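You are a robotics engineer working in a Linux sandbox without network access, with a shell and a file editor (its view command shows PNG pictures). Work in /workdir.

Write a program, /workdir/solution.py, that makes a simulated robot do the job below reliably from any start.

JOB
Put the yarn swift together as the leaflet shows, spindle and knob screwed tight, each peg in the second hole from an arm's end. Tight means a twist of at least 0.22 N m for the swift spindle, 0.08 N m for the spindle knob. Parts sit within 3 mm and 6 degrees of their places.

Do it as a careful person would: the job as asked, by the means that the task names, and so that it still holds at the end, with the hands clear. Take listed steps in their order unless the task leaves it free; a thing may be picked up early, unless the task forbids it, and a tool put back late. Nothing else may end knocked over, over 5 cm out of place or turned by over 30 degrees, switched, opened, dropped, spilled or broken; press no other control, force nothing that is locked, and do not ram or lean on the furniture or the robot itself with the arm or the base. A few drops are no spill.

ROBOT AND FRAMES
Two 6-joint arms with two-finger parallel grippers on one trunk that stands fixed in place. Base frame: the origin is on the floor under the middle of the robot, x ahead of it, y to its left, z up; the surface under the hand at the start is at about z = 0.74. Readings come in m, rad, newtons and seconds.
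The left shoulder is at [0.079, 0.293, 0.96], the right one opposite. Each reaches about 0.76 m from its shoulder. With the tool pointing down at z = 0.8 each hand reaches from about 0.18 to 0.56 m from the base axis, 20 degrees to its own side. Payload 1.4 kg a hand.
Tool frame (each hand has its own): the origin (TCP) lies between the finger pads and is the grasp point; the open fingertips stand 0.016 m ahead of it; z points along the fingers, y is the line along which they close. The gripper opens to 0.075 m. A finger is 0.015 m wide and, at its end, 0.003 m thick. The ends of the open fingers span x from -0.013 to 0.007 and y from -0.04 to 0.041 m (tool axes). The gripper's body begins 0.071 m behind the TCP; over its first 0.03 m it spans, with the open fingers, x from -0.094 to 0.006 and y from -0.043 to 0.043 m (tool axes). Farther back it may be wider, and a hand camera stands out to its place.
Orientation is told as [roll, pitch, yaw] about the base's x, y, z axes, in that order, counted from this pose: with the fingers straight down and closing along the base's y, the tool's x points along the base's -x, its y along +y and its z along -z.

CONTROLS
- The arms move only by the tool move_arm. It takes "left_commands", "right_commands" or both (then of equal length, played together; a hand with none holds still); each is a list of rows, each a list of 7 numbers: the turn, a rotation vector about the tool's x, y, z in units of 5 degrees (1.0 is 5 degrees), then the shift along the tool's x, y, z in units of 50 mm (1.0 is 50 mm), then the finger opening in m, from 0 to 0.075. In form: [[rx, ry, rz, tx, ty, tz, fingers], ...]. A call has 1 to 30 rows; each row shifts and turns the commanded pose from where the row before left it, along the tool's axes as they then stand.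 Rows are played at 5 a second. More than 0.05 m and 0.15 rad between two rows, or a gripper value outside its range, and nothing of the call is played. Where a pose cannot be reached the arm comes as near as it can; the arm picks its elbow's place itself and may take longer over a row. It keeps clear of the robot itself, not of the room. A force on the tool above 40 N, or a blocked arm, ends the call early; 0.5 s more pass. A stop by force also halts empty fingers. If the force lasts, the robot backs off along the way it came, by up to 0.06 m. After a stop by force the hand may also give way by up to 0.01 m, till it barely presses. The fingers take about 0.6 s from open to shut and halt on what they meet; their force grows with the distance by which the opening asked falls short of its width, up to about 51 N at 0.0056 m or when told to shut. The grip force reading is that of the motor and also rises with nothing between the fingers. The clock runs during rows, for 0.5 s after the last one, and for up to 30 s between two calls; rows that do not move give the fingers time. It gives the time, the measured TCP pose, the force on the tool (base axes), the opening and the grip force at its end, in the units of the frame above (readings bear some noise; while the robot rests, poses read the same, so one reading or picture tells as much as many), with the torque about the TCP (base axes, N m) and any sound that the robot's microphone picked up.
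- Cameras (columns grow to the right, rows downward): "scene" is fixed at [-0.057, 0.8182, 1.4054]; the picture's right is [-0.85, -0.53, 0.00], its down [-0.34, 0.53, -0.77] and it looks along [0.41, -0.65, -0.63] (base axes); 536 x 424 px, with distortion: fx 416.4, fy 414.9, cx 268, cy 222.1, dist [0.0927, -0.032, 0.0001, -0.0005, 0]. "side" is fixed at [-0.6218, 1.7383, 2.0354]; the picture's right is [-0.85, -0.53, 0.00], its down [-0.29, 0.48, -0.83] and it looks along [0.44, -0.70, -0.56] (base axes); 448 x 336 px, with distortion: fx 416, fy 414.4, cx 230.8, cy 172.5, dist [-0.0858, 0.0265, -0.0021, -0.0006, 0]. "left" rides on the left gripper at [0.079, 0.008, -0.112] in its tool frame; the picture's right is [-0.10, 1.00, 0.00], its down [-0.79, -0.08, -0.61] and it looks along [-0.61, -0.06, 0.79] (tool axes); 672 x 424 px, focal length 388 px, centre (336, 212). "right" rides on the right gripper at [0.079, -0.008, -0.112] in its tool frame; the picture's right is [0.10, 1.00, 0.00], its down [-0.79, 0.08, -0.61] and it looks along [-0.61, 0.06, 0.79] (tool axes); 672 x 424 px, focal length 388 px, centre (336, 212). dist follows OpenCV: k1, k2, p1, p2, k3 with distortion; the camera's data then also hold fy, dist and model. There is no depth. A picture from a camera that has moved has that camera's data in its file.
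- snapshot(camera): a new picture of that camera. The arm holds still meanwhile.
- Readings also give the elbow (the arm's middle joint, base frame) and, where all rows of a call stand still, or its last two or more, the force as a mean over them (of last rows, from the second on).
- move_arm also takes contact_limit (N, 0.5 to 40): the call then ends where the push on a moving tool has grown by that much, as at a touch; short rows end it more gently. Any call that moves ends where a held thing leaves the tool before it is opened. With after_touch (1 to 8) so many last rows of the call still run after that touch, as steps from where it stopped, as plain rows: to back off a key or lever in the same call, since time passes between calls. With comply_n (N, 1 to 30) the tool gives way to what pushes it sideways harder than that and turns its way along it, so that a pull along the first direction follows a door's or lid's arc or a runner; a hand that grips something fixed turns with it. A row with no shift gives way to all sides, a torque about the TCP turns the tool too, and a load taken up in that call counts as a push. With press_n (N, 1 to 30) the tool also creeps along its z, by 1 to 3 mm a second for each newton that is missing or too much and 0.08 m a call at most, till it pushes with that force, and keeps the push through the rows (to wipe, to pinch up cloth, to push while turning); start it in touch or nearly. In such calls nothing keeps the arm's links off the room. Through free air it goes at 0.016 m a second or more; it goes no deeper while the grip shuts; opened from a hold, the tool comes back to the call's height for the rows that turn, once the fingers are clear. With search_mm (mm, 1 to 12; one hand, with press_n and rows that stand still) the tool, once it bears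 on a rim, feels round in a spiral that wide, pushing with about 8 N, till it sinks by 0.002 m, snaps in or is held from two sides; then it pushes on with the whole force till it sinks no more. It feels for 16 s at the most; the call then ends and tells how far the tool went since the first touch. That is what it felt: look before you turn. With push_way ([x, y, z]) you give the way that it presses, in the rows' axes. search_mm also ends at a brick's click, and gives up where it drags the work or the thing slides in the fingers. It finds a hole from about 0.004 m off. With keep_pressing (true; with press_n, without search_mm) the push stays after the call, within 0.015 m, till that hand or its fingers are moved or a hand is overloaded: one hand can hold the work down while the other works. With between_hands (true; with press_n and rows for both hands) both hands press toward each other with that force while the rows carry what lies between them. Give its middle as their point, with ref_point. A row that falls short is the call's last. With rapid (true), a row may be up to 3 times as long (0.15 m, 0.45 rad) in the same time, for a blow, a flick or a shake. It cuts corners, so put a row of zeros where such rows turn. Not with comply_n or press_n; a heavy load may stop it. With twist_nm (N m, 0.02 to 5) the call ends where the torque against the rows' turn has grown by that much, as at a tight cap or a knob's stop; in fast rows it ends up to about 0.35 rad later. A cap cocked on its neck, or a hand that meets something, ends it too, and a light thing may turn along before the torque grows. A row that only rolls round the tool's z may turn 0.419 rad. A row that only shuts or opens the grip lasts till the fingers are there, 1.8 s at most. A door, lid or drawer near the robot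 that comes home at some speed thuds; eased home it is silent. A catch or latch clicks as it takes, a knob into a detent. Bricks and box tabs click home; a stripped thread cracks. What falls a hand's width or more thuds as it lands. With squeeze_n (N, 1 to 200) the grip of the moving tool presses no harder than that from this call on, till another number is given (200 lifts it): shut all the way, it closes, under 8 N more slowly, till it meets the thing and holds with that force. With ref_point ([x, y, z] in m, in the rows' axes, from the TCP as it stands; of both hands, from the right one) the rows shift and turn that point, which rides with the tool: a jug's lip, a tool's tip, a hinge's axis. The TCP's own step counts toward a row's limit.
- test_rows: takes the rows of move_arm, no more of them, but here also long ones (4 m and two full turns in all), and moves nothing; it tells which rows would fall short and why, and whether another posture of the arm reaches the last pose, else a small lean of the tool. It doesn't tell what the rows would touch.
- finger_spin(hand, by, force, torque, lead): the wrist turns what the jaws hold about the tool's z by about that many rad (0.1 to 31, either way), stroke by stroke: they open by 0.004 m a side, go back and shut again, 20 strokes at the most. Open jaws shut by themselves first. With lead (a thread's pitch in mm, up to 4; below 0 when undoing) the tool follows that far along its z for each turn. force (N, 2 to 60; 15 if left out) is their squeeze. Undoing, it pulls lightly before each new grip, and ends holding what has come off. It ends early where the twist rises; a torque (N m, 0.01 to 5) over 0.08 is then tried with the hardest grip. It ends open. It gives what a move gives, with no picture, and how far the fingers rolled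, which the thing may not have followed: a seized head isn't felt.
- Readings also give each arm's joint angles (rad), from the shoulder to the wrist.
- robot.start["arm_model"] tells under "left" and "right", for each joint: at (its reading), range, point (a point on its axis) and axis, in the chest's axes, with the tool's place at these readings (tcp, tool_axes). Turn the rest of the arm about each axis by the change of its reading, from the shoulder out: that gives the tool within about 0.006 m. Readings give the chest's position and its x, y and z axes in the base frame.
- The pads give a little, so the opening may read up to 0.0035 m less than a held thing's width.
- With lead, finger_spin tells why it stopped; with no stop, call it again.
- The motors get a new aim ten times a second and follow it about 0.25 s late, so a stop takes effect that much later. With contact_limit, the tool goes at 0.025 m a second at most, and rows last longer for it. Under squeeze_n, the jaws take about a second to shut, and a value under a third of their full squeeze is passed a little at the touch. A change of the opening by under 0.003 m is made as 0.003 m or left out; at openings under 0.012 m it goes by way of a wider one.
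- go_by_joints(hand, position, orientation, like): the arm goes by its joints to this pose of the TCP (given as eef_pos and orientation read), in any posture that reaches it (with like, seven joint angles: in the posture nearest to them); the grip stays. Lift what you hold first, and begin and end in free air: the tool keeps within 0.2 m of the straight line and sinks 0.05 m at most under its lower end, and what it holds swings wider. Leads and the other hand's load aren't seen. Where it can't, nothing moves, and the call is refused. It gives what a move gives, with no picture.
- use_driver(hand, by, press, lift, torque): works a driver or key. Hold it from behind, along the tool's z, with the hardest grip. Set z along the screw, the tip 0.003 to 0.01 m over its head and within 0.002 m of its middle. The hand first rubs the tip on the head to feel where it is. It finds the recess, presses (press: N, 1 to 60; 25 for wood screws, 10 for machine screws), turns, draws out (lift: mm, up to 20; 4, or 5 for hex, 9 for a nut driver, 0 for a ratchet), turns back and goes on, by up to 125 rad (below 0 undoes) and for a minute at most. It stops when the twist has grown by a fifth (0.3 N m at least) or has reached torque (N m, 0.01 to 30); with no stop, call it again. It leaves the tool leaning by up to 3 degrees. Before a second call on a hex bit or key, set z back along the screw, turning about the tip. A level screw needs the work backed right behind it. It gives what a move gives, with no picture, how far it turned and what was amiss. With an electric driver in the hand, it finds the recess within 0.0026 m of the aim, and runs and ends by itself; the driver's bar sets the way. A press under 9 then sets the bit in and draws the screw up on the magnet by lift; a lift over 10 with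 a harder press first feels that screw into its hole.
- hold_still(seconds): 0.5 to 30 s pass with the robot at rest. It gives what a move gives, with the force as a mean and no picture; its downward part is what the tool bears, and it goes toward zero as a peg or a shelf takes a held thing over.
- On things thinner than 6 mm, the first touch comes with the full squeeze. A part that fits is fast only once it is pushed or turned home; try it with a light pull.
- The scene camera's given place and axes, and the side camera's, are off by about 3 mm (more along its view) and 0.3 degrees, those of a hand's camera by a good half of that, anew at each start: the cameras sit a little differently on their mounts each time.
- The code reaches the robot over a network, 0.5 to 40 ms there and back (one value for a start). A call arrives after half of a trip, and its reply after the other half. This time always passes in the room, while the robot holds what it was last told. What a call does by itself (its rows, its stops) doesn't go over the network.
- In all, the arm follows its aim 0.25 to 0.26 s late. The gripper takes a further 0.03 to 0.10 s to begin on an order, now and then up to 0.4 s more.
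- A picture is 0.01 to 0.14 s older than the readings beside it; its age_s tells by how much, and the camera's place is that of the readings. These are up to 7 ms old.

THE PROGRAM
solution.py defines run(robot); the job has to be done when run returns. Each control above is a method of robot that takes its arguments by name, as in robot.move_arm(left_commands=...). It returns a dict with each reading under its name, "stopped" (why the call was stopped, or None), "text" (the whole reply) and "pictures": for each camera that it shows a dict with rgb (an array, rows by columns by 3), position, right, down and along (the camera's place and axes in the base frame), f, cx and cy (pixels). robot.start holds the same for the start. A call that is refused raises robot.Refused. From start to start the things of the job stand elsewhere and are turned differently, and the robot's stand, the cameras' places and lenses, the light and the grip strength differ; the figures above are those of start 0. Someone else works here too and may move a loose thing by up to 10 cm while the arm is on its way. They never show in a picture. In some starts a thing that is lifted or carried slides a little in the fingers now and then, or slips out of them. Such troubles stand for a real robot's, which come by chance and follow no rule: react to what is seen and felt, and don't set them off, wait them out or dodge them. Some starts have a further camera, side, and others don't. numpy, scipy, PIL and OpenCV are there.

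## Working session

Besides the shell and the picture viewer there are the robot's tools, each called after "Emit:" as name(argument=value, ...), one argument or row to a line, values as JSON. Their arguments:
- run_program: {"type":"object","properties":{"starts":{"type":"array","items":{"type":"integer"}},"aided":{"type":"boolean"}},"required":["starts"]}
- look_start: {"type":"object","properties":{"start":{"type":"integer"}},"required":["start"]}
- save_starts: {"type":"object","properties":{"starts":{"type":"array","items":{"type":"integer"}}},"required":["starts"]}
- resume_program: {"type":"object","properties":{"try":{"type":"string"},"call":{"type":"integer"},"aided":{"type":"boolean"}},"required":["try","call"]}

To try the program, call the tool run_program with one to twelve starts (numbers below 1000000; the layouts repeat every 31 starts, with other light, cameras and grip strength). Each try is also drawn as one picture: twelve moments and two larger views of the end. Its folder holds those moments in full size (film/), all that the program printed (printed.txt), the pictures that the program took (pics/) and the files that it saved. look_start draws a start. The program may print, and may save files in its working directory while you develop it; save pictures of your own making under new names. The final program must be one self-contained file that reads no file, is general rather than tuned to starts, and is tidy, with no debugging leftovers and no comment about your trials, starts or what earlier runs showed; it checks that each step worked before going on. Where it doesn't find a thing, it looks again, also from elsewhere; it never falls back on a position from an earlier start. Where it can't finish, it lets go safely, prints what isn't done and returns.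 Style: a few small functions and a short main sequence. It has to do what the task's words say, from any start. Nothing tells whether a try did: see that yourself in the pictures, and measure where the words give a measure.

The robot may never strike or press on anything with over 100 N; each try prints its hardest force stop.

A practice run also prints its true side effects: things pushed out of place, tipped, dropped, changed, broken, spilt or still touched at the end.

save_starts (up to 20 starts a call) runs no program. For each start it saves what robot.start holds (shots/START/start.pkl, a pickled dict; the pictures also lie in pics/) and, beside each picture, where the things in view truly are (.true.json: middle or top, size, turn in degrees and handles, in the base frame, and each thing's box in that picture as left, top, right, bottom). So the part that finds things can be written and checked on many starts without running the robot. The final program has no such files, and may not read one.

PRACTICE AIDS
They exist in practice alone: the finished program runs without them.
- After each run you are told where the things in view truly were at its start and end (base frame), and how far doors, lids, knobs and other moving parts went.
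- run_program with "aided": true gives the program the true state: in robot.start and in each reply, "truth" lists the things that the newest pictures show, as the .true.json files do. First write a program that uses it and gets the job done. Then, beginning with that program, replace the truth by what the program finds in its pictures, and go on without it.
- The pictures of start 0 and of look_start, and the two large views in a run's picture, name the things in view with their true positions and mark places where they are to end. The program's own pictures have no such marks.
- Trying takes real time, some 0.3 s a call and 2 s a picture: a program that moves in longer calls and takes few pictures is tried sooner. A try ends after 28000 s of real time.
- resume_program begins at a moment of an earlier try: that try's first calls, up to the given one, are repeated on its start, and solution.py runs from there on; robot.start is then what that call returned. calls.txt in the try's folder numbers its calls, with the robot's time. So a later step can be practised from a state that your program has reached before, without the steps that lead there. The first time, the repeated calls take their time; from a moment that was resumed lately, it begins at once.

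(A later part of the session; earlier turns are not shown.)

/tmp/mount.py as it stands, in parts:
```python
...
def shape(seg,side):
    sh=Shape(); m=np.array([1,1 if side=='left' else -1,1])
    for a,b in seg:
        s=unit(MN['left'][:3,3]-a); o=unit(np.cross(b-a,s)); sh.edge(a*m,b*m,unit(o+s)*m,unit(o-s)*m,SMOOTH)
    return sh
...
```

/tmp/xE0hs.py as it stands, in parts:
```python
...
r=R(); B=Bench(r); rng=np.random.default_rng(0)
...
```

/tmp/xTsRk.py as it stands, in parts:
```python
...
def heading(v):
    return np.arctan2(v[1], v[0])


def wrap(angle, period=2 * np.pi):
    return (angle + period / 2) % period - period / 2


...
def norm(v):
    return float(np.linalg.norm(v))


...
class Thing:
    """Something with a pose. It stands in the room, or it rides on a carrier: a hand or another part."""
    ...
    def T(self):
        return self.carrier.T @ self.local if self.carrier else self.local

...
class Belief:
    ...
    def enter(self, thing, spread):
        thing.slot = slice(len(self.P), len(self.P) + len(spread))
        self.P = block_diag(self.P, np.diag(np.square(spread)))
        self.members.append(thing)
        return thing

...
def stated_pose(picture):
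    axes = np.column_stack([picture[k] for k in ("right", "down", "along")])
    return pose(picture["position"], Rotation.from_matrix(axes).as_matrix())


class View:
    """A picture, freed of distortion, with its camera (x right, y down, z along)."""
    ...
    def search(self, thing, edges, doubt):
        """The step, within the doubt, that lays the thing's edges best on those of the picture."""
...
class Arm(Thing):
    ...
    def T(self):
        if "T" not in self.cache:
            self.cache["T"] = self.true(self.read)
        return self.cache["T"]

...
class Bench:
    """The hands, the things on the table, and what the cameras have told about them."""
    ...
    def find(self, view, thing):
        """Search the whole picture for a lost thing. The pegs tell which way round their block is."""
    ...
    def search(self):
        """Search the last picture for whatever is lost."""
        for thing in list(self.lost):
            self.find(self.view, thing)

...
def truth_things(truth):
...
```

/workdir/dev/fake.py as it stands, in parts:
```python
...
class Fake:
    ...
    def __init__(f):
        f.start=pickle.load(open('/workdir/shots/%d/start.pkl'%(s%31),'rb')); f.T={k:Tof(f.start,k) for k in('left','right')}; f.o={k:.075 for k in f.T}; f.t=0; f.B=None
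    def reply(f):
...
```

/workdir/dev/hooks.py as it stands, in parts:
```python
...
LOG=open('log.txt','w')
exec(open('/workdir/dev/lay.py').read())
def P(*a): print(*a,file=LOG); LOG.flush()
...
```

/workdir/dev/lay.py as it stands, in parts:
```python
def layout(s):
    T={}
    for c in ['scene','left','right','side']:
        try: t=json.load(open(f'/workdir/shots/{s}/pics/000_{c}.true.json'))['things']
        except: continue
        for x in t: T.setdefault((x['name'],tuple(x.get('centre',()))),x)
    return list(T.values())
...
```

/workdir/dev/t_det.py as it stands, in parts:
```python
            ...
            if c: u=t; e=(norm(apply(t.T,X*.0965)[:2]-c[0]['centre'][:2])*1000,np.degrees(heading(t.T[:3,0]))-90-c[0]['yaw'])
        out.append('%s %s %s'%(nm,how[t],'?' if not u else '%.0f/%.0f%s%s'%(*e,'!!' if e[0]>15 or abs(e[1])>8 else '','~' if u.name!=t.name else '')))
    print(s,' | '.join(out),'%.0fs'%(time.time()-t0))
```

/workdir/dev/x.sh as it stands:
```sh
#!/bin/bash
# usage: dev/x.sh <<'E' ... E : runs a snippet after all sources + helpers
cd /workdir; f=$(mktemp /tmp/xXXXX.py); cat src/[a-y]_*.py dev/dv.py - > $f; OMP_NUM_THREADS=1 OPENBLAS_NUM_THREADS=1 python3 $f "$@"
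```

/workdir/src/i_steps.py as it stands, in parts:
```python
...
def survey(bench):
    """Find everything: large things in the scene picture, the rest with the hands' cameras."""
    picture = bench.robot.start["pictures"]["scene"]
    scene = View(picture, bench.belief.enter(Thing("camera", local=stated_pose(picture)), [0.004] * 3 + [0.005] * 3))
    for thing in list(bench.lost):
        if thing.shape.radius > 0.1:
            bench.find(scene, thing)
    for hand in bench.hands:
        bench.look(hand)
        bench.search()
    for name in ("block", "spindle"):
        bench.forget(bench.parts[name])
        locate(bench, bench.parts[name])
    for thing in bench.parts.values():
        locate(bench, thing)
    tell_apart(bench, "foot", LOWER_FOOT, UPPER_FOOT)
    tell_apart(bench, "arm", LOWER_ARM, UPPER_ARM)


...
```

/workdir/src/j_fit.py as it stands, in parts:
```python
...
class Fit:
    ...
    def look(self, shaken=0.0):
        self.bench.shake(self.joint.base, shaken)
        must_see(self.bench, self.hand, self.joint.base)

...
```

```bash
cd /workdir; cat > dev/t_det2.py <<'E'
exec(open('/workdir/dev/lay.py').read())
class R0:
    def __init__(r,s): r.start=pickle.load(open('shots/%d/start.pkl'%s,'rb'))
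    def snapshot(r,camera): return r.start
def err(t,tr):
    c=[u for u in tr if u.name.split()[-1]==t.name.split()[-1]]
    if not c: return None,'?'
    u=min(c,key=lambda u:norm(u.p-t.p)); ax=2 if abs(u.T[2,2])<.6 else 0
    y=np.degrees(wrap(heading(t.T[:3,ax])-heading(u.T[:3,ax]),2*np.pi if ax==2 else np.pi)) if ax==2 or u.shape.radius>.1 else 0
    return u,(norm(u.p-t.p)*1000,y)
for s in map(int,sys.argv[1:]):
    B=Bench(R0(s)); tr=truth_things(layout(s%31)); pic=B.robot.start['pictures']['scene']
    v=View(pic,B.belief.enter(Thing("camera", local=stated_pose(pic)), [0.004] * 3 + [0.005] * 3)); t0=time.time(); how={}
    for t in list(B.parts.values())[:6]:
        B.find(v,t)
        if t in B.things: how[t]='s'
    for h in B.hands:
        seen=B.look(h)
        for t in seen:
            if t in how: how[t]+={True:'+',False:'!',None:'.'}[seen[t]]
        B.search()
        for t in B.parts.values():
            if t in B.things and t not in how: how[t]=h.name[0]
    out=[]
    for t in B.parts.values():
        nm=t.name.replace('lower ','L').replace('upper ','U')[:3]
        if t not in how: out.append(nm+' -'); continue
        u,e=err(t,tr)
        if t.name=='leaflet': continue
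        if not u or e[0]>12 or abs(e[1])>8 or '!' in how[t]: out.append('%s %s %s'%(nm,how[t],'?' if not u else '%.0f/%.0f'%e))
    print(s,' | '.join(out))
E
(dev/x.sh $(seq 0 2 30) $(seq 100 2 119) < dev/t_det2.py > /tmp/a.txt 2>&1 &  dev/x.sh $(seq 1 2 30) $(seq 101 2 119) < dev/t_det2.py > /tmp/b.txt 2>&1; wait); sort -n /tmp/a.txt /tmp/b.txt
```

```text
0 Uar - | Lfo s!+ 4/-1
1 blo s+ ? | Uar - | Lfo l 17/-4 | Ufo - | kno - | spi l 29/-1
2 spi r 5/12
3 kno -
4 kno - | rin -
5 Uar -
6 Uar - | rin -
7 Uar -
8 
9 Uar -
10 kno - | rin -
11 spi -
12 blo s++ ? | rin - | spi -
13 rin -
14 blo l+ 17/-0 | Lar s!+ 14/-0 | Uar - | Lfo s++ 14/-0 | Ufo s++ 15/-1 | kno - | rin r 20/0 | spi r 18/-1
15 Uar - | kno -
16 lea - | Ufo - | spi -
17 kno - | spi l! 68/0
18 Uar -
19 kno - | rin - | spi -
20 Uar - | spi -
21 spi -
22 Uar - | Ufo - | rin -
23 
24 
25 Lar s! 1/-0 | Ufo - | spi -
26 Uar - | kno -
27 Uar -
28 Ufo s! 5/-0 | kno - | spi -
29 
30 kno -
100 Uar -
101 
102 rin -
103 Uar s 12/1 | Ufo l 12/0 | rin -
104 spi l+ 2/-35
105 blo r ? | kno - | rin - | spi -
106 rin -
107 Lar s! 6/0 | Uar - | kno -
108 spi -
109 spi -
110 Uar - | rin - | spi l! 56/0
111 Uar - | spi -
112 lea - | kno - | rin - | spi -
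113 Uar - | spi -
114 kno - | spi -
115 Uar - | rin -
116 
117 Uar - | Ufo - | kno - | rin - | spi -
118 blo s+ 14/-1 | Lar s+ 13/-1 | Ufo - | kno l+ 13/0 | spi -
119 Ufo - | kno - | spi -
```

Emit:
run_program(
  starts=[0,1,2,4,7,9,10,12,14,16,17,112],
  aided=true,
)

```text
start 0: the program ran to its end; ended at 927 s after 710 calls; force stops 0; side effects: none; picture: runs/024_start0/film.png
truly, at the start (base frame, m): lower swift foot middle [0.457, 0.128, 0.752], turned -178.0 degrees; upper swift foot middle [0.398, 0.408, 0.752], turned 114.0 degrees; bearing ring middle [0.365, 0.224, 0.745], turned 70.0 degrees; swift arm middle [0.223, 0.357, 0.748], turned 88.0 degrees; swift arm middle [0.238, -0.128, 0.748], turned -103.0 degrees; yarn peg middle [0.376, -0.072, 0.805], turned -92.0 degrees; yarn peg middle [0.432, -0.074, 0.805], turned -92.0 degrees; yarn peg middle [0.374, -0.127, 0.805], turned -92.0 degrees; yarn peg middle [0.429, -0.129, 0.805], turned -92.0 degrees; swift spindle middle [0.435, -0.005, 0.795], turned -92.0 degrees; spindle knob middle [0.522, 0.011, 0.751], turned -37.0 degrees; peg block middle [0.404, -0.058, 0.755], turned -92.0 degrees; leaflet middle [0.734, 0.13, 0.873], turned -90.0 degrees
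truly, at the end (base frame, m): lower swift foot middle [0.404, 0.223, 0.752], turned 170.0 degrees; upper swift foot middle [0.404, 0.223, 0.752], turned 81.0 degrees; bearing ring middle [0.404, 0.222, 0.801], turned 12.0 degrees; swift arm middle [0.404, 0.223, 0.814], turned -103.0 degrees; swift arm middle [0.404, 0.223, 0.814], turned -12.0 degrees; yarn peg middle [0.373, 0.086, 0.857], turned -117.0 degrees; yarn peg middle [0.434, 0.359, 0.857], turned 1.0 degrees; yarn peg middle [0.266, 0.251, 0.857], turned 32.0 degrees; yarn peg middle [0.541, 0.194, 0.857], turned -12.0 degrees; swift spindle middle [0.404, 0.223, 0.789], turned -35.0 degrees; spindle knob middle [0.404, 0.223, 0.835], turned 104.0 degrees; red t-shirt middle [0.395, -0.72, 0.742], its own corners (two of the hem, then the upper outer ends) [[0.177, -0.587, 0.742], [0.204, -0.887, 0.743], [0.516, -0.94, 0.743], [0.475, -0.481, 0.743]], the middle of its top edge [0.574, -0.704, 0.742], 100% lying open
The yarn swift is together.

start 1: the program crashed; ended at 1050 s after 742 calls; force stops 0; side effects: swift peg2 is still touched; picture: runs/024_start1/film.png
truly, at the start (base frame, m): lower swift foot middle [0.4, 0.068, 0.752], turned -93.0 degrees; upper swift foot middle [0.505, 0.306, 0.752], turned -74.0 degrees; bearing ring middle [0.403, -0.183, 0.745], turned 141.0 degrees; swift arm middle [0.291, 0.282, 0.748], turned 104.0 degrees; swift arm middle [0.282, -0.192, 0.748], turned -83.0 degrees; yarn peg middle [0.541, -0.192, 0.805], turned -114.0 degrees; yarn peg middle [0.592, -0.214, 0.805], turned -114.0 degrees; yarn peg middle [0.519, -0.242, 0.805], turned -114.0 degrees; yarn peg middle [0.57, -0.265, 0.805], turned -114.0 degrees; swift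 spindle middle [0.556, 0.043, 0.757], turned 18.0 degrees; spindle knob middle [0.587, -0.043, 0.751], turned -170.0 degrees; red t-shirt middle [0.445, -0.77, 0.742], its own corners (two of the hem, then the upper outer ends) [[0.227, -0.637, 0.742], [0.254, -0.937, 0.743], [0.566, -0.99, 0.743], [0.525, -0.531, 0.743]], the middle of its top edge [0.624, -0.754, 0.742], 100% lying open
truly, at the end (base frame, m): lower swift foot middle [0.382, 0.135, 0.752], turned -91.0 degrees; upper swift foot middle [0.382, 0.135, 0.752], turned -1.0 degrees; bearing ring middle [0.382, 0.135, 0.801], turned 121.0 degrees; swift arm middle [0.381, 0.135, 0.814], turned 124.0 degrees; swift arm middle [0.381, 0.135, 0.814], turned -147.0 degrees; yarn peg middle [0.304, 0.251, 0.857], turned -71.0 degrees; yarn peg middle [0.162, -0.537, 0.921], turned -150.0 degrees; yarn peg middle [0.264, 0.058, 0.857], turned 125.0 degrees; yarn peg middle [0.569, -0.265, 0.805], turned -114.0 degrees; swift spindle middle [0.382, 0.135, 0.789], turned -157.0 degrees; spindle knob middle [0.382, 0.135, 0.835], turned -86.0 degrees; red t-shirt middle [0.445, -0.77, 0.742], its own corners (two of the hem, then the upper outer ends) [[0.227, -0.637, 0.742], [0.254, -0.937, 0.743], [0.566, -0.99, 0.743], [0.525, -0.531, 0.743]], the middle of its top edge [0.624, -0.754, 0.742], 100% lying open
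the spindle does not go in; trying again
the lower arm is not where it was; trying again
Traceback (most recent call last):
  File "solution.py", line 1971, in run
    persist(bench, *to_do[0][1:])
    ~~~~~~~^^^^^^^^^^^^^^^^^^^^^^
  File "solution.py", line 1928, in persist
    recover(bench)
    ~~~~~~~^^^^^^^
  File "solution.py", line 1920, in recover
    verify(bench, missed)
    ~~~~~~^^^^^^^^^^^^^^^
  File "solution.py", line 1354, in verify
    seen = look_at(bench, thing.p)
  File "solution.py", line 1286, in look_at
    travel(bench, hand, T)
    ~~~~~~^^^^^^^^^^^^^^^^
  File "solution.py", line 1270, in travel
    hand.play(route(hand, T, obstacles(bench, hand.held)))
    ~~~~~~~~~^^^^^^^^^^^^^^^^^^^^^^^^^^^^^^^^^^^^^^^^^^^^^
  File "solution.py", line 748, in play
    self.note(self.robot.move_arm(**{self.name + "_commands": rows}, **options))
              ~~~~~~~~~~~~~~~~~~~^^^^^^^^^^^^^^^^^^^^^^^^^^^^^^^^^^^^^^^^^^^^^^
  File "solution.py", line 2069, in g
    if s.t>TMAX: raise RuntimeError('dev abort')
                 ^^^^^^^^^^^^^^^^^^^^^^^^^^^^^^^
RuntimeError: dev abort

start 2: the program ran to its end; ended at 725 s after 522 calls; force stops 0; side effects: none; picture: runs/024_start2/film.png
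truly, at the start (base frame, m): lower swift foot middle [0.402, 0.175, 0.752], turned 2.0 degrees; upper swift foot middle [0.457, 0.398, 0.752], turned 44.0 degrees; bearing ring middle [0.65, -0.178, 0.745], turned -158.0 degrees; swift arm middle [0.217, 0.422, 0.748], turned -97.0 degrees; swift arm middle [0.219, -0.081, 0.748], turned -94.0 degrees; yarn peg middle [0.393, -0.133, 0.805], turned -120.0 degrees; yarn peg middle [0.441, -0.161, 0.805], turned -120.0 degrees; yarn peg middle [0.365, -0.18, 0.805], turned -120.0 degrees; yarn peg middle [0.413, -0.208, 0.805], turned -120.0 degrees; swift spindle middle [0.551, 0.083, 0.757], turned 163.0 degrees; spindle knob middle [0.442, 0.089, 0.751], turned -119.0 degrees; peg block middle [0.425, -0.134, 0.755], turned -120.0 degrees
truly, at the end (base frame, m): lower swift foot middle [0.405, 0.179, 0.752], turned -1.0 degrees; upper swift foot middle [0.405, 0.179, 0.752], turned -90.0 degrees; bearing ring middle [0.405, 0.179, 0.801], turned -114.0 degrees; swift arm middle [0.405, 0.179, 0.814], turned 93.0 degrees; swift arm middle [0.405, 0.178, 0.814], turned 3.0 degrees; yarn peg middle [0.397, 0.318, 0.857], turned -116.0 degrees; yarn peg middle [0.265, 0.171, 0.857], turned -26.0 degrees; yarn peg middle [0.545, 0.185, 0.857], turned -73.0 degrees; yarn peg middle [0.412, 0.039, 0.857], turned -150.0 degrees; swift spindle middle [0.405, 0.179, 0.789], turned -143.0 degrees; spindle knob middle [0.405, 0.179, 0.835], turned -1.0 degrees; red t-shirt middle [0.395, -0.67, 0.742], its own corners (two of the hem, then the upper outer ends) [[0.177, -0.537, 0.742], [0.204, -0.837, 0.743], [0.516, -0.89, 0.743], [0.475, -0.431, 0.743]], the middle of its top edge [0.574, -0.654, 0.742], 100% lying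 open
the knob is not where it was; trying again
The yarn swift is together.

start 4: the program ran to its end; ended at 1049 s after 750 calls; force stops 0; side effects: none; picture: runs/024_start4/film.png
truly, at the start (base frame, m): lower swift foot middle [0.528, 0.171, 0.752], turned 28.0 degrees; upper swift foot middle [0.522, 0.358, 0.752], turned -4.0 degrees; bearing ring middle [0.658, -0.151, 0.745], turned -104.0 degrees; swift arm middle [0.284, 0.308, 0.748], turned -85.0 degrees; swift arm middle [0.32, -0.138, 0.748], turned -82.0 degrees; yarn peg middle [0.463, -0.199, 0.805], turned -87.0 degrees; yarn peg middle [0.519, -0.196, 0.805], turned -87.0 degrees; yarn peg middle [0.466, -0.254, 0.805], turned -87.0 degrees; yarn peg middle [0.522, -0.251, 0.805], turned -87.0 degrees; swift spindle middle [0.55, -0.071, 0.757], turned 166.0 degrees; spindle knob middle [0.499, 0.009, 0.751], turned 29.0 degrees; red t-shirt middle [0.445, -0.72, 0.742], its own corners (two of the hem, then the upper outer ends) [[0.227, -0.587, 0.742], [0.254, -0.887, 0.743], [0.566, -0.94, 0.743], [0.525, -0.481, 0.743]], the middle of its top edge [0.624, -0.704, 0.742], 100% lying open; peg block middle [0.491, -0.182, 0.755], turned -87.0 degrees
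truly, at the end (base frame, m): lower swift foot middle [0.45, 0.227, 0.752], turned -35.0 degrees; upper swift foot middle [0.45, 0.227, 0.752], turned 56.0 degrees; bearing ring middle [0.45, 0.227, 0.801], turned -103.0 degrees; swift arm middle [0.45, 0.227, 0.814], turned -127.0 degrees; swift arm middle [0.45, 0.227, 0.814], turned -38.0 degrees; yarn peg middle [0.535, 0.338, 0.857], turned -80.0 degrees; yarn peg middle [0.561, 0.141, 0.857], turned -93.0 degrees; yarn peg middle [0.339, 0.312, 0.857], turned -114.0 degrees; yarn peg middle [0.365, 0.115, 0.857], turned -52.0 degrees; swift spindle middle [0.45, 0.227, 0.789], turned -133.0 degrees; spindle knob middle [0.45, 0.227, 0.835], turned -175.0 degrees; red t-shirt middle [0.445, -0.72, 0.742], its own corners (two of the hem, then the upper outer ends) [[0.227, -0.587, 0.742], [0.254, -0.887, 0.743], [0.566, -0.94, 0.743], [0.525, -0.481, 0.743]], the middle of its top edge [0.624, -0.704, 0.742], 100% lying open
the peg does not sit as it should; trying again
The yarn swift is together.

start 7: the program crashed; ended at 1052 s after 745 calls; force stops 0; side effects: swift peg2 is still touched; picture: runs/024_start7/film.png
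truly, at the start (base frame, m): lower swift foot middle [0.386, 0.078, 0.752], turned -5.0 degrees; upper swift foot middle [0.471, 0.327, 0.752], turned 145.0 degrees; bearing ring middle [0.353, -0.047, 0.745], turned -10.0 degrees; swift arm middle [0.239, 0.34, 0.748], turned -82.0 degrees; swift arm middle [0.251, -0.18, 0.748], turned -98.0 degrees; yarn peg middle [0.443, -0.252, 0.805], turned -65.0 degrees; yarn peg middle [0.494, -0.228, 0.805], turned -65.0 degrees; yarn peg middle [0.467, -0.302, 0.805], turned -65.0 degrees; yarn peg middle [0.517, -0.278, 0.805], turned -65.0 degrees; swift spindle middle [0.498, -0.083, 0.757], turned -15.0 degrees; spindle knob middle [0.565, -0.011, 0.751], turned -7.0 degrees; red t-shirt middle [0.395, -0.77, 0.742], its own corners (two of the hem, then the upper outer ends) [[0.177, -0.637, 0.742], [0.204, -0.937, 0.743], [0.516, -0.99, 0.743], [0.475, -0.531, 0.743]], the middle of its top edge [0.574, -0.754, 0.742], 100% lying open; peg block middle [0.462, -0.227, 0.755], turned -65.0 degrees; leaflet middle [0.718, 0.019, 0.873], turned -88.0 degrees
truly, at the end (base frame, m): lower swift foot middle [0.406, 0.126, 0.752], turned 14.0 degrees; upper swift foot middle [0.406, 0.126, 0.752], turned 105.0 degrees; bearing ring middle [0.406, 0.126, 0.801], turned -97.0 degrees; swift arm middle [0.406, 0.126, 0.814], turned -72.0 degrees; swift arm middle [0.406, 0.126, 0.814], turned 18.0 degrees; yarn peg middle [0.45, -0.007, 0.857], turned -26.0 degrees; yarn peg middle [0.171, 0.537, 0.92], turned 40.0 degrees; yarn peg middle [0.273, 0.081, 0.857], turned 79.0 degrees; yarn peg middle [0.362, 0.259, 0.857], turned -18.0 degrees; swift spindle middle [0.406, 0.126, 0.789], turned 68.0 degrees; spindle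 knob middle [0.406, 0.126, 0.835], turned 102.0 degrees; peg block middle [0.461, -0.227, 0.755], turned -66.0 degrees; leaflet middle [0.718, 0.019, 0.873], turned -88.0 degrees
the peg does not go in; trying again
the arm is nowhere to be seen; trying again
the arm is nowhere to be seen; trying again
the arm is nowhere to be seen; trying again
the arm is nowhere to be seen; trying again
Traceback (most recent call last):
  File "solution.py", line 1971, in run
    persist(bench, *to_do[0][1:])
    ~~~~~~~^^^^^^^^^^^^^^^^^^^^^^
  File "solution.py", line 1929, in persist
    return step(bench, *details)
  File "solution.py", line 1871, in set_peg
    locate(bench, thing)
    ~~~~~~^^^^^^^^^^^^^^
  File "solution.py", line 1300, in locate
    look_at(bench, point)
    ~~~~~~~^^^^^^^^^^^^^^
  File "solution.py", line 1286, in look_at
    travel(bench, hand, T)
    ~~~~~~^^^^^^^^^^^^^^^^
  File "solution.py", line 1270, in travel
    hand.play(route(hand, T, obstacles(bench, hand.held)))
    ~~~~~~~~~^^^^^^^^^^^^^^^^^^^^^^^^^^^^^^^^^^^^^^^^^^^^^
  File "solution.py", line 748, in play
    self.note(self.robot.move_arm(**{self.name + "_commands": rows}, **options))
              ~~~~~~~~~~~~~~~~~~~^^^^^^^^^^^^^^^^^^^^^^^^^^^^^^^^^^^^^^^^^^^^^^
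  File "solution.py", line 2069, in g
    if s.t>TMAX: raise RuntimeError('dev abort')
                 ^^^^^^^^^^^^^^^^^^^^^^^^^^^^^^^
RuntimeError: dev abort

start 9: the program ran to its end; ended at 827 s after 580 calls; force stops 0; side effects: none; picture: runs/024_start9/film.png
truly, at the start (base frame, m): lower swift foot middle [0.393, 0.268, 0.752], turned 0.0 degrees; upper swift foot middle [0.447, 0.545, 0.752], turned -105.0 degrees; bearing ring middle [0.34, -0.11, 0.745], turned -61.0 degrees; swift arm middle [0.259, 0.524, 0.748], turned 70.0 degrees; swift arm middle [0.261, 0.011, 0.748], turned -87.0 degrees; yarn peg middle [0.464, -0.044, 0.805], turned -80.0 degrees; yarn peg middle [0.519, -0.034, 0.805], turned -80.0 degrees; yarn peg middle [0.473, -0.098, 0.805], turned -80.0 degrees; yarn peg middle [0.529, -0.088, 0.805], turned -80.0 degrees; swift spindle middle [0.471, 0.131, 0.757], turned 28.0 degrees; spindle knob middle [0.507, 0.21, 0.751], turned 6.0 degrees; red t-shirt middle [0.395, -0.57, 0.742], its own corners (two of the hem, then the upper outer ends) [[0.177, -0.437, 0.742], [0.204, -0.737, 0.743], [0.516, -0.79, 0.743], [0.475, -0.331, 0.743]], the middle of its top edge [0.574, -0.554, 0.742], 100% lying open; peg block middle [0.489, -0.024, 0.755], turned -80.0 degrees; leaflet middle [0.7, 0.315, 0.873], turned -94.0 degrees
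truly, at the end (base frame, m): lower swift foot middle [0.383, 0.302, 0.752], turned -5.0 degrees; upper swift foot middle [0.383, 0.302, 0.752], turned -95.0 degrees; bearing ring middle [0.383, 0.301, 0.801], turned -7.0 degrees; swift arm middle [0.383, 0.302, 0.814], turned 81.0 degrees; swift arm middle [0.383, 0.302, 0.814], turned -9.0 degrees; yarn peg middle [0.404, 0.44, 0.857], turned -23.0 degrees; yarn peg middle [0.521, 0.28, 0.857], turned -23.0 degrees; yarn peg middle [0.362, 0.163, 0.857], turned 6.0 degrees; yarn peg middle [0.244, 0.323, 0.857], turned -100.0 degrees; swift spindle middle [0.383, 0.302, 0.789], turned 107.0 degrees; spindle knob middle [0.383, 0.302, 0.835], turned 164.0 degrees; red t-shirt middle [0.395, -0.57, 0.742], its own corners (two of the hem, then the upper outer ends) [[0.177, -0.437, 0.742], [0.204, -0.737, 0.743], [0.516, -0.79, 0.743], [0.475, -0.331, 0.743]], the middle of its top edge [0.574, -0.554, 0.742], 100% lying open
the upper foot is not where it was; trying again
the upper arm does not sit as it should; trying again
The yarn swift is together.

start 10: the program crashed; ended at 1051 s after 754 calls; force stops 0; side effects: none; picture: runs/024_start10/film.png
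truly, at the start (base frame, m): lower swift foot middle [0.406, 0.128, 0.752], turned -2.0 degrees; upper swift foot middle [0.485, 0.336, 0.752], turned -148.0 degrees; bearing ring middle [0.22, 0.023, 0.745], turned -139.0 degrees; swift arm middle [0.261, 0.4, 0.748], turned 82.0 degrees; swift arm middle [0.334, -0.166, 0.748], turned -100.0 degrees; yarn peg middle [0.446, -0.192, 0.805], turned -82.0 degrees; yarn peg middle [0.501, -0.184, 0.805], turned -82.0 degrees; yarn peg middle [0.454, -0.246, 0.805], turned -82.0 degrees; yarn peg middle [0.509, -0.238, 0.805], turned -82.0 degrees; swift spindle middle [0.551, 0.017, 0.757], turned 57.0 degrees; spindle knob middle [0.47, -0.008, 0.751], turned -151.0 degrees; red t-shirt middle [0.395, -0.72, 0.742], its own corners (two of the hem, then the upper outer ends) [[0.177, -0.587, 0.742], [0.204, -0.887, 0.743], [0.516, -0.94, 0.743], [0.475, -0.481, 0.743]], the middle of its top edge [0.574, -0.704, 0.742], 100% lying open; peg block middle [0.472, -0.173, 0.755], turned -82.0 degrees; leaflet middle [0.734, 0.13, 0.873], turned -90.0 degrees
truly, at the end (base frame, m): lower swift foot middle [0.397, 0.178, 0.752], turned 40.0 degrees; upper swift foot middle [0.397, 0.178, 0.752], turned 131.0 degrees; bearing ring middle [0.397, 0.178, 0.801], turned 141.0 degrees; swift arm middle [0.397, 0.178, 0.814], turned -50.0 degrees; swift arm middle [0.334, -0.166, 0.748], turned -100.0 degrees; yarn peg middle [0.446, -0.192, 0.805], turned -82.0 degrees; yarn peg middle [0.501, -0.184, 0.805], turned -82.0 degrees; yarn peg middle [0.454, -0.246, 0.805], turned -82.0 degrees; yarn peg middle [0.509, -0.238, 0.805], turned -82.0 degrees; swift spindle middle [0.397, 0.178, 0.789], turned 28.0 degrees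; spindle knob middle [0.47, -0.008, 0.751], turned -151.0 degrees; leaflet middle [0.734, 0.13, 0.873], turned -90.0 degrees; red t-shirt middle [0.395, -0.72, 0.742], its own corners (two of the hem, then the upper outer ends) [[0.177, -0.587, 0.742], [0.204, -0.887, 0.743], [0.516, -0.94, 0.743], [0.475, -0.481, 0.743]], the middle of its top edge [0.574, -0.704, 0.742], 100% lying open; peg block middle [0.472, -0.173, 0.755], turned -82.0 degrees
the spindle does not go in; trying again
the spindle does not go in; trying again
the spindle does not go in; trying again
the spindle does not go in; trying again
the spindle does not go in; trying again
the spindle does not sit as it should; trying again
the left arm was stopped: it fell short; trying again
Traceback (most recent call last):
  File "solution.py", line 1971, in run
    persist(bench, *to_do[0][1:])
    ~~~~~~~^^^^^^^^^^^^^^^^^^^^^^
  File "solution.py", line 1929, in persist
    return step(bench, *details)
  File "solution.py", line 1819, in mount
    if not withdraw(bench, hand).get(thing) or not sits(thing, joint):
           ~~~~~~~~^^^^^^^^^^^^^
  File "solution.py", line 1418, in withdraw
    lift(hand, 0.045)
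    ~~~~^^^^^^^^^^^^^
  File "solution.py", line 1398, in lift
    hand.play(line(hand.arm.read, start, 0.012) + line(start, top, 0.015))
    ~~~~~~~~~^^^^^^^^^^^^^^^^^^^^^^^^^^^^^^^^^^^^^^^^^^^^^^^^^^^^^^^^^^^^^
  File "solution.py", line 748, in play
    self.note(self.robot.move_arm(**{self.name + "_commands": rows}, **options))
              ~~~~~~~~~~~~~~~~~~~^^^^^^^^^^^^^^^^^^^^^^^^^^^^^^^^^^^^^^^^^^^^^^
  File "solution.py", line 2069, in g
    if s.t>TMAX: raise RuntimeError('dev abort')
                 ^^^^^^^^^^^^^^^^^^^^^^^^^^^^^^^
RuntimeError: dev abort

start 12: the program ran to its end; ended at 976 s after 618 calls; force stops 0; side effects: none; picture: runs/024_start12/film.png
truly, at the start (base frame, m): lower swift foot middle [0.405, 0.13, 0.752], turned 0.0 degrees; upper swift foot middle [0.4, 0.428, 0.752], turned -93.0 degrees; bearing ring middle [0.464, 0.215, 0.745], turned -78.0 degrees; swift arm middle [0.234, 0.397, 0.748], turned -82.0 degrees; swift arm middle [0.312, -0.153, 0.748], turned -101.0 degrees; yarn peg middle [0.465, -0.157, 0.805], turned -90.0 degrees; yarn peg middle [0.521, -0.157, 0.805], turned -90.0 degrees; yarn peg middle [0.465, -0.212, 0.805], turned -90.0 degrees; yarn peg middle [0.521, -0.212, 0.805], turned -90.0 degrees; swift spindle middle [0.54, 0.077, 0.757], turned -95.0 degrees; spindle knob middle [0.475, -0.01, 0.751], turned -78.0 degrees; red t-shirt middle [0.395, -0.719, 0.742], its own corners (two of the hem, then the upper outer ends) [[0.178, -0.587, 0.742], [0.204, -0.887, 0.743], [0.516, -0.94, 0.743], [0.476, -0.481, 0.743]], the middle of its top edge [0.575, -0.704, 0.742], 100% lying open
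truly, at the end (base frame, m): lower swift foot middle [0.395, 0.167, 0.752], turned 15.0 degrees; upper swift foot middle [0.395, 0.167, 0.752], turned 105.0 degrees; bearing ring middle [0.396, 0.167, 0.801], turned -98.0 degrees; swift arm middle [0.395, 0.167, 0.814], turned 103.0 degrees; swift arm middle [0.395, 0.167, 0.814], turned -167.0 degrees; yarn peg middle [0.363, 0.303, 0.857], turned 104.0 degrees; yarn peg middle [0.519, 0.151, 0.762], turned 65.0 degrees; yarn peg middle [0.532, 0.198, 0.857], turned 137.0 degrees; yarn peg middle [0.259, 0.136, 0.857], turned -47.0 degrees; swift spindle middle [0.395, 0.167, 0.789], turned -96.0 degrees; spindle knob middle [0.395, 0.167, 0.835], turned -154.0 degrees; red t-shirt middle [0.395, -0.719, 0.742], its own corners (two of the hem, then the upper outer ends) [[0.178, -0.587, 0.742], [0.204, -0.887, 0.743], [0.516, -0.94, 0.743], [0.476, -0.481, 0.743]], the middle of its top edge [0.575, -0.704, 0.742], 100% lying open
the spindle is not where it was; trying again
the peg does not sit as it should; trying again
the peg can't be brought to its place; trying again
the peg can't be brought to its place; trying again
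the peg can't be brought to its place; trying again
the peg can't be brought to its place; trying again
the peg can't be brought to its place; trying again
the peg can't be brought to its place; trying again
the peg can't be brought to its place; trying again
Not done: setting peg 4, squaring the arms up

start 14: the program ran to its end; ended at 863 s after 555 calls; force stops 0; side effects: none; picture: runs/024_start14/film.png
truly, at the start (base frame, m): lower swift foot middle [0.489, 0.229, 0.752], turned 96.0 degrees; upper swift foot middle [0.369, 0.254, 0.752], turned -90.0 degrees; bearing ring middle [0.573, -0.101, 0.745], turned -175.0 degrees; swift arm middle [0.304, 0.247, 0.748], turned -92.0 degrees; swift arm middle [0.216, -0.074, 0.748], turned -90.0 degrees; yarn peg middle [0.383, -0.19, 0.805], turned -114.0 degrees; yarn peg middle [0.434, -0.213, 0.805], turned -114.0 degrees; yarn peg middle [0.36, -0.24, 0.805], turned -114.0 degrees; yarn peg middle [0.411, -0.263, 0.805], turned -114.0 degrees; swift spindle middle [0.525, -0.122, 0.757], turned -61.0 degrees; spindle knob middle [0.449, -0.012, 0.751], turned 46.0 degrees; peg block middle [0.414, -0.188, 0.755], turned -114.0 degrees; leaflet middle [0.724, 0.067, 0.873], turned -88.0 degrees
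truly, at the end (base frame, m): lower swift foot middle [0.392, 0.075, 0.752], turned -153.0 degrees; upper swift foot middle [0.392, 0.075, 0.752], turned 117.0 degrees; bearing ring middle [0.392, 0.075, 0.801], turned -135.0 degrees; swift arm middle [0.392, 0.075, 0.814], turned -65.0 degrees; swift arm middle [0.392, 0.075, 0.814], turned -154.0 degrees; yarn peg middle [0.453, -0.052, 0.857], turned -159.0 degrees; yarn peg middle [0.266, 0.014, 0.857], turned -66.0 degrees; yarn peg middle [0.519, 0.135, 0.857], turned -93.0 degrees; yarn peg middle [0.332, 0.201, 0.857], turned -16.0 degrees; swift spindle middle [0.392, 0.075, 0.789], turned 158.0 degrees; spindle knob middle [0.392, 0.075, 0.835], turned 161.0 degrees; red t-shirt middle [0.395, -0.769, 0.742], its own corners (two of the hem, then the upper outer ends) [[0.178, -0.637, 0.742], [0.204, -0.937, 0.743], [0.516, -0.99, 0.743], [0.476, -0.531, 0.743]], the middle of its top edge [0.575, -0.754, 0.742], 100% lying open
the knob is not where it was; trying again
the upper arm is not where it was; trying again
the peg is not where it was; trying again
The yarn swift is together.

start 16: the program ran to its end; ended at 821 s after 589 calls; force stops 0; side effects: none; picture: runs/024_start16/film.png
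truly, at the start (base frame, m): lower swift foot middle [0.564, 0.101, 0.752], turned -13.0 degrees; upper swift foot middle [0.564, 0.333, 0.752], turned -180.0 degrees; bearing ring middle [0.328, 0.217, 0.745], turned -84.0 degrees; swift arm middle [0.388, 0.326, 0.748], turned -89.0 degrees; swift arm middle [0.341, -0.126, 0.748], turned -91.0 degrees; yarn peg middle [0.46, -0.197, 0.805], turned -79.0 degrees; yarn peg middle [0.514, -0.186, 0.805], turned -79.0 degrees; yarn peg middle [0.47, -0.251, 0.805], turned -79.0 degrees; yarn peg middle [0.525, -0.24, 0.805], turned -79.0 degrees; swift spindle middle [0.58, -0.083, 0.758], turned 5.0 degrees; spindle knob middle [0.561, -0.011, 0.751], turned -33.0 degrees; red t-shirt middle [0.495, -0.72, 0.742], its own corners (two of the hem, then the upper outer ends) [[0.277, -0.587, 0.742], [0.304, -0.887, 0.743], [0.616, -0.94, 0.743], [0.575, -0.481, 0.743]], the middle of its top edge [0.674, -0.704, 0.742], 100% lying open; peg block middle [0.484, -0.176, 0.755], turned -79.0 degrees
truly, at the end (base frame, m): lower swift foot middle [0.403, 0.147, 0.752], turned -96.0 degrees; upper swift foot middle [0.403, 0.147, 0.752], turned 174.0 degrees; bearing ring middle [0.404, 0.147, 0.801], turned 139.0 degrees; swift arm middle [0.404, 0.147, 0.814], turned 175.0 degrees; swift arm middle [0.404, 0.147, 0.814], turned 86.0 degrees; yarn peg middle [0.264, 0.158, 0.857], turned 84.0 degrees; yarn peg middle [0.543, 0.136, 0.857], turned 164.0 degrees; yarn peg middle [0.414, 0.287, 0.857], turned -155.0 degrees; yarn peg middle [0.393, 0.007, 0.857], turned -96.0 degrees; swift spindle middle [0.403, 0.147, 0.789], turned 179.0 degrees; spindle knob middle [0.403, 0.147, 0.835], turned 67.0 degrees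; red t-shirt middle [0.495, -0.72, 0.742], its own corners (two of the hem, then the upper outer ends) [[0.277, -0.587, 0.742], [0.304, -0.887, 0.743], [0.616, -0.94, 0.743], [0.575, -0.481, 0.743]], the middle of its top edge [0.674, -0.704, 0.742], 100% lying open
The yarn swift is together.

start 17: the program ran to its end; ended at 751 s after 573 calls; force stops 0; side effects: none; picture: runs/024_start17/film.png
truly, at the start (base frame, m): lower swift foot middle [0.332, 0.231, 0.752], turned -1.0 degrees; upper swift foot middle [0.481, 0.509, 0.752], turned 179.0 degrees; bearing ring middle [0.566, 0.32, 0.745], turned 154.0 degrees; swift arm middle [0.225, 0.497, 0.748], turned -99.0 degrees; swift arm middle [0.241, -0.016, 0.748], turned -76.0 degrees; yarn peg middle [0.383, -0.028, 0.805], turned -117.0 degrees; yarn peg middle [0.433, -0.054, 0.805], turned -117.0 degrees; yarn peg middle [0.358, -0.077, 0.805], turned -117.0 degrees; yarn peg middle [0.408, -0.103, 0.805], turned -117.0 degrees; swift spindle middle [0.465, 0.009, 0.795], turned -117.0 degrees; spindle knob middle [0.554, 0.142, 0.751], turned -9.0 degrees; red t-shirt middle [0.395, -0.619, 0.742], its own corners (two of the hem, then the upper outer ends) [[0.178, -0.487, 0.742], [0.204, -0.787, 0.743], [0.516, -0.84, 0.743], [0.476, -0.381, 0.743]], the middle of its top edge [0.574, -0.604, 0.742], 100% lying open; peg block middle [0.415, -0.027, 0.755], turned -117.0 degrees; leaflet middle [0.734, 0.23, 0.873], turned -90.0 degrees
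truly, at the end (base frame, m): lower swift foot middle [0.384, 0.211, 0.752], turned 44.0 degrees; upper swift foot middle [0.384, 0.211, 0.752], turned 135.0 degrees; bearing ring middle [0.384, 0.211, 0.801], turned 155.0 degrees; swift arm middle [0.383, 0.211, 0.814], turned 136.0 degrees; swift arm middle [0.383, 0.211, 0.814], turned 46.0 degrees; yarn peg middle [0.287, 0.109, 0.857], turned -164.0 degrees; yarn peg middle [0.484, 0.114, 0.857], turned -58.0 degrees; yarn peg middle [0.48, 0.312, 0.857], turned -87.0 degrees; yarn peg middle [0.282, 0.308, 0.857], turned -122.0 degrees; swift spindle middle [0.384, 0.211, 0.789], turned -96.0 degrees; spindle knob middle [0.384, 0.211, 0.835], turned 16.0 degrees; red t-shirt middle [0.395, -0.619, 0.742], its own corners (two of the hem, then the upper outer ends) [[0.178, -0.487, 0.742], [0.204, -0.787, 0.743], [0.516, -0.84, 0.743], [0.476, -0.381, 0.743]], the middle of its top edge [0.574, -0.604, 0.742], 100% lying open
the left arm was stopped: stopped in row 7 (left hand): the held thing left the tool; the commanded pose is now the measured one; trying again
the left arm was stopped: it fell short; trying again
The yarn swift is together.

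start 112: the program ran to its end; ended at 1026 s after 671 calls; force stops 0; side effects: swift spindle is still touched; picture: runs/024_start112/film.png
truly, at the start (base frame, m): lower swift foot middle [0.498, 0.132, 0.752], turned -4.0 degrees; upper swift foot middle [0.504, 0.338, 0.752], turned -102.0 degrees; bearing ring middle [0.294, 0.139, 0.745], turned -146.0 degrees; swift arm middle [0.292, 0.376, 0.748], turned -82.0 degrees; swift arm middle [0.289, -0.118, 0.748], turned -78.0 degrees; yarn peg middle [0.558, -0.139, 0.805], turned -79.0 degrees; yarn peg middle [0.612, -0.128, 0.805], turned -79.0 degrees; yarn peg middle [0.568, -0.193, 0.805], turned -79.0 degrees; yarn peg middle [0.623, -0.182, 0.805], turned -79.0 degrees; swift spindle middle [0.612, 0.019, 0.757], turned 34.0 degrees; spindle knob middle [0.507, 0.041, 0.751], turned -15.0 degrees; red t-shirt middle [0.445, -0.72, 0.742], its own corners (two of the hem, then the upper outer ends) [[0.227, -0.587, 0.742], [0.254, -0.887, 0.743], [0.566, -0.94, 0.743], [0.525, -0.481, 0.743]], the middle of its top edge [0.624, -0.704, 0.742], 100% lying open; peg block middle [0.582, -0.118, 0.755], turned -79.0 degrees; leaflet middle [0.784, 0.13, 0.873], turned -90.0 degrees
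truly, at the end (base frame, m): lower swift foot middle [0.388, 0.205, 0.752], turned -105.0 degrees; upper swift foot middle [0.387, 0.204, 0.752], turned -15.0 degrees; bearing ring middle [0.294, 0.139, 0.745], turned -146.0 degrees; swift arm middle [0.45, 0.523, 0.748], turned -162.0 degrees; swift arm middle [0.289, -0.118, 0.748], turned -78.0 degrees; yarn peg middle [0.558, -0.139, 0.805], turned -79.0 degrees; yarn peg middle [0.612, -0.128, 0.805], turned -79.0 degrees; yarn peg middle [0.568, -0.193, 0.805], turned -79.0 degrees; yarn peg middle [0.623, -0.182, 0.805], turned -79.0 degrees; swift spindle middle [0.298, 0.229, 0.942], turned -105.0 degrees; spindle knob middle [0.507, 0.041, 0.751], turned -15.0 degrees
the spindle does not go in; trying again
the spindle does not go in; trying again
the spindle does not go in; trying again
the spindle does not go in; trying again
the spindle does not go in; trying again
the spindle does not go in; trying again
the spindle does not go in; trying again
Not done: setting the spindle in, tightening the spindle, putting the ring on, putting the lower arm on, putting the upper arm on, putting the knob on, tightening the knob, setting peg 1, setting peg 2, setting peg 3, setting peg 4, squaring the arms up
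there is no place to set the spindle down; trying again
there is no place to set the spindle down; trying again
there is no place to set the spindle down; trying again
there is no place to set the spindle down; trying again
there is no place to set the spindle down; trying again
there is no place to set the spindle down; trying again
there is no place to set the spindle down; trying again
The hands could not be put away.
```

```bash
cd /workdir; python3 dev/st.py 024 | cut -c1-1100
```

```text
# 0  survey@45/L6|R s1@86/L16|XX s2@118/L26|f...H s3@149/L37| s4@275/L51|f..HHH s5@313/L63|f...H.H.H.H...HHH s6@381/L86|f.HHH s7@413/L97|f....H s8@467/L109| s9@600/L122|f.H.........f..........f.H s10@703/L158|f..........f.HHH s11@769/L182|f........H s12@821/L198|f.H.........f.H...H s13@888/L225|TT s14@921/L233|
# 1  survey@46/L6|R s1@90/L16|X s2@113/L23|Rf..........f..........f.......... <L70 spindle does not go in>f..........f..........f..........H s3@405/L111| s4@537/L124|f...HHH s5@581/L137|f.......HHHH s6@637/L155|f.....HHH s7@686/L170|f...H s8@726/L181| s9@840/L193|f.......H s10@898/L208|f.H s11@927/L217|f..H.H.......f..........f.......... <L261 lower arm is not where it was>
# 2  survey@42/L5|R <L6 knob is not where it was>R s1@74/L12|X s2@99/L19|f.HH s3@131/L29| s4@248/L42|f...HHH s5@290/L55|f...HHH s6@335/L68|f.H.H.H.H.H.H.H.H.H.HH s7@404/L96|f...H s8@440/L107| s9@559/L119|f.....H s10@611/L132|f...H s11@647/L143|f.HH s12@687/L153|f.H.H s13@717/L164| s14@720/L165|
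# 4  survey@42/L5| s1@61/L10|X s2@84/L17|f..H s3@119/L27| s4@244/L40|f.......H..H.Hf..H....H.H.H.H.Hf...HHH s5@375/L88|f..HHHH s6@419/L101|f.....HHH s7@474/L116|f.H s8@507/L125| s9@637/L137|f.H.H.H.H.H.H.H.H.H.Hf.HH !!L169 heard: thud  <L171 peg does not sit as it should>f.H...H s10@803/L184|f.H..H s11@851/L196|f..H s12@880/L206|Tf.H.........f..........f.H.H.H s13@1016/L249|T s14@1044/L254|
# 7  survey@43/L5| s1@62/L10|X s2@85/L17|Rf.....H s3@176/L35| s4@298/L48|f..HHH s5@339/L61|f..HHH s6@372/L73|f..........f..........f.HHH s7@469/L110|f....H s8@507/L122| s9@627/L134|f.HH s10@665/L144|f...H s11@699/L155|f.H.H s12@749/L167|f.H.........f..........f.......... <L210 peg does not go in> <L222 arm is nowhere to be seen> <L234 "> <L246 "> <L258 ">
# 9  survey@96/L12| s1@115/L17| <L18 upper foot is not where it was>X s2@146/L26|Rf........HH s3@233/L48| s4@356/L61|f..HHHH s5@395/L74|f..HHH s6@426/L86|f...HHH <L100 upper arm does not sit as it shoul>f....HH s7@504/L113|f..H s8@539/L123| s9@653/L135|f.H s10@685/L144|f.H....H s11@723/L158|f...HH s12@761/L170|f..H........H s13@817/L189| s14@820/L190|
# 10  survey@40/L5| s1@59/L10|X s2@81/L17|f.H..H.......f...H......H.f..H......H.H. <L66 spindle does not go in>f....H..H....f...H.......f.H.H.H....... <L111 ">f.....H.....f....H.....H.Hf....H...... <L155 ">f..........f..........f.......... <L194 ">f..........f..........f.......H.H.. <L235 ">f..HH <L244 spindle does not sit as it should>f..........f..HH s3@821/L268| <L275 left arm was stopped: it fell shor> s4@972/L282|f..HHHH s5@1010/L295|f..HHH
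# 12  survey@71/L8|RR s1@163/L23|X s2@191/L30|R <L31 spindle is not where it was>Rf..........f.HH s3@314/L60| s4@434/L73|f...HHHH s5@472/L87|f..HHH s6@507/L99|f...HHH s7@546/L112|f..H s8@599/L122| s9@720/L135|f.H s10@756/L144|f...H s11@791/L155|f.H <L165 peg does not sit as it should>Tf.HH s12@965/L190|R <L190 peg can't be brought to its place>R <L190 ">R <L190 ">R <L190 ">R <L190 ">R <L190 ">R <L190 ">
# 14  survey@65/L9|R <L10 knob is not where it was>RR s1@160/L26|XX s2@196/L36|Rf....H s3@251/L48| s4@379/L61|f..HHH s5@418/L73|f....HHH s6@465/L87|R <L88 upper arm is not where it was>Rf.....HHH s7@531/L104|f..H s8@571/L114| s9@683/L126| <L128 peg is not where it was>f.H.H s10@738/L140|f.H...H s11@779/L153|f.H s12@807/L162|f..H s13@852/L172| s14@855/L173|
# 16  survey@93/L13|R s1@137/L23|X s2@161/L30|f..H s3@200/L40| s4@360/L53|f...HHH s5@396/L66|f........HHH s6@445/L84|f...HHH s7@483/L97|f.H s8@517/L106| s9@622/L118|f..H.H s10@667/L130|f.H s11@697/L139|f.H s12@735/L148|Tf...HH s13@803/L163| s14@815/L164|
# 17  survey@32/L6| s1@51/L11|X s2@74/L18| !!L21 left the tool; the commanded pose  <L21 left arm was stopped: stopped in r> !!L21 left the tool; the commanded pose f..HH s3@133/L33| <L42 left arm was stopped: it fell shor> s4@270/L47|f..HHH s5@303/L59|f....HH s6@347/L72|f.HHH s7@383/L83|f..H s8@417/L93| s9@535/L105|f.HH s10@566/L115|f.HH s11@596/L125|f.H.......H s12@641/L142|f.H.........f..H....HH s13@725/L172|T s14@745/L177|
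# 112  survey@49/L7|R s1@94/L17|X s2@116/L24|Rf..........f..........f.......... <L71 spindle does not go in>f..........f..........f.......... <L110 ">f..........f..........f.......... <L149 ">f..........f..........f.......... <L188 ">f..........f..........f.......... <L227 ">f..........f..........f.......... <L266 ">f..........f..........f.......... <L305 "> <L305 is no place to set the spindle dow> <L305 "> <L305 "> <L305 "> <L305 "> <L305 "> <L305 ">
```

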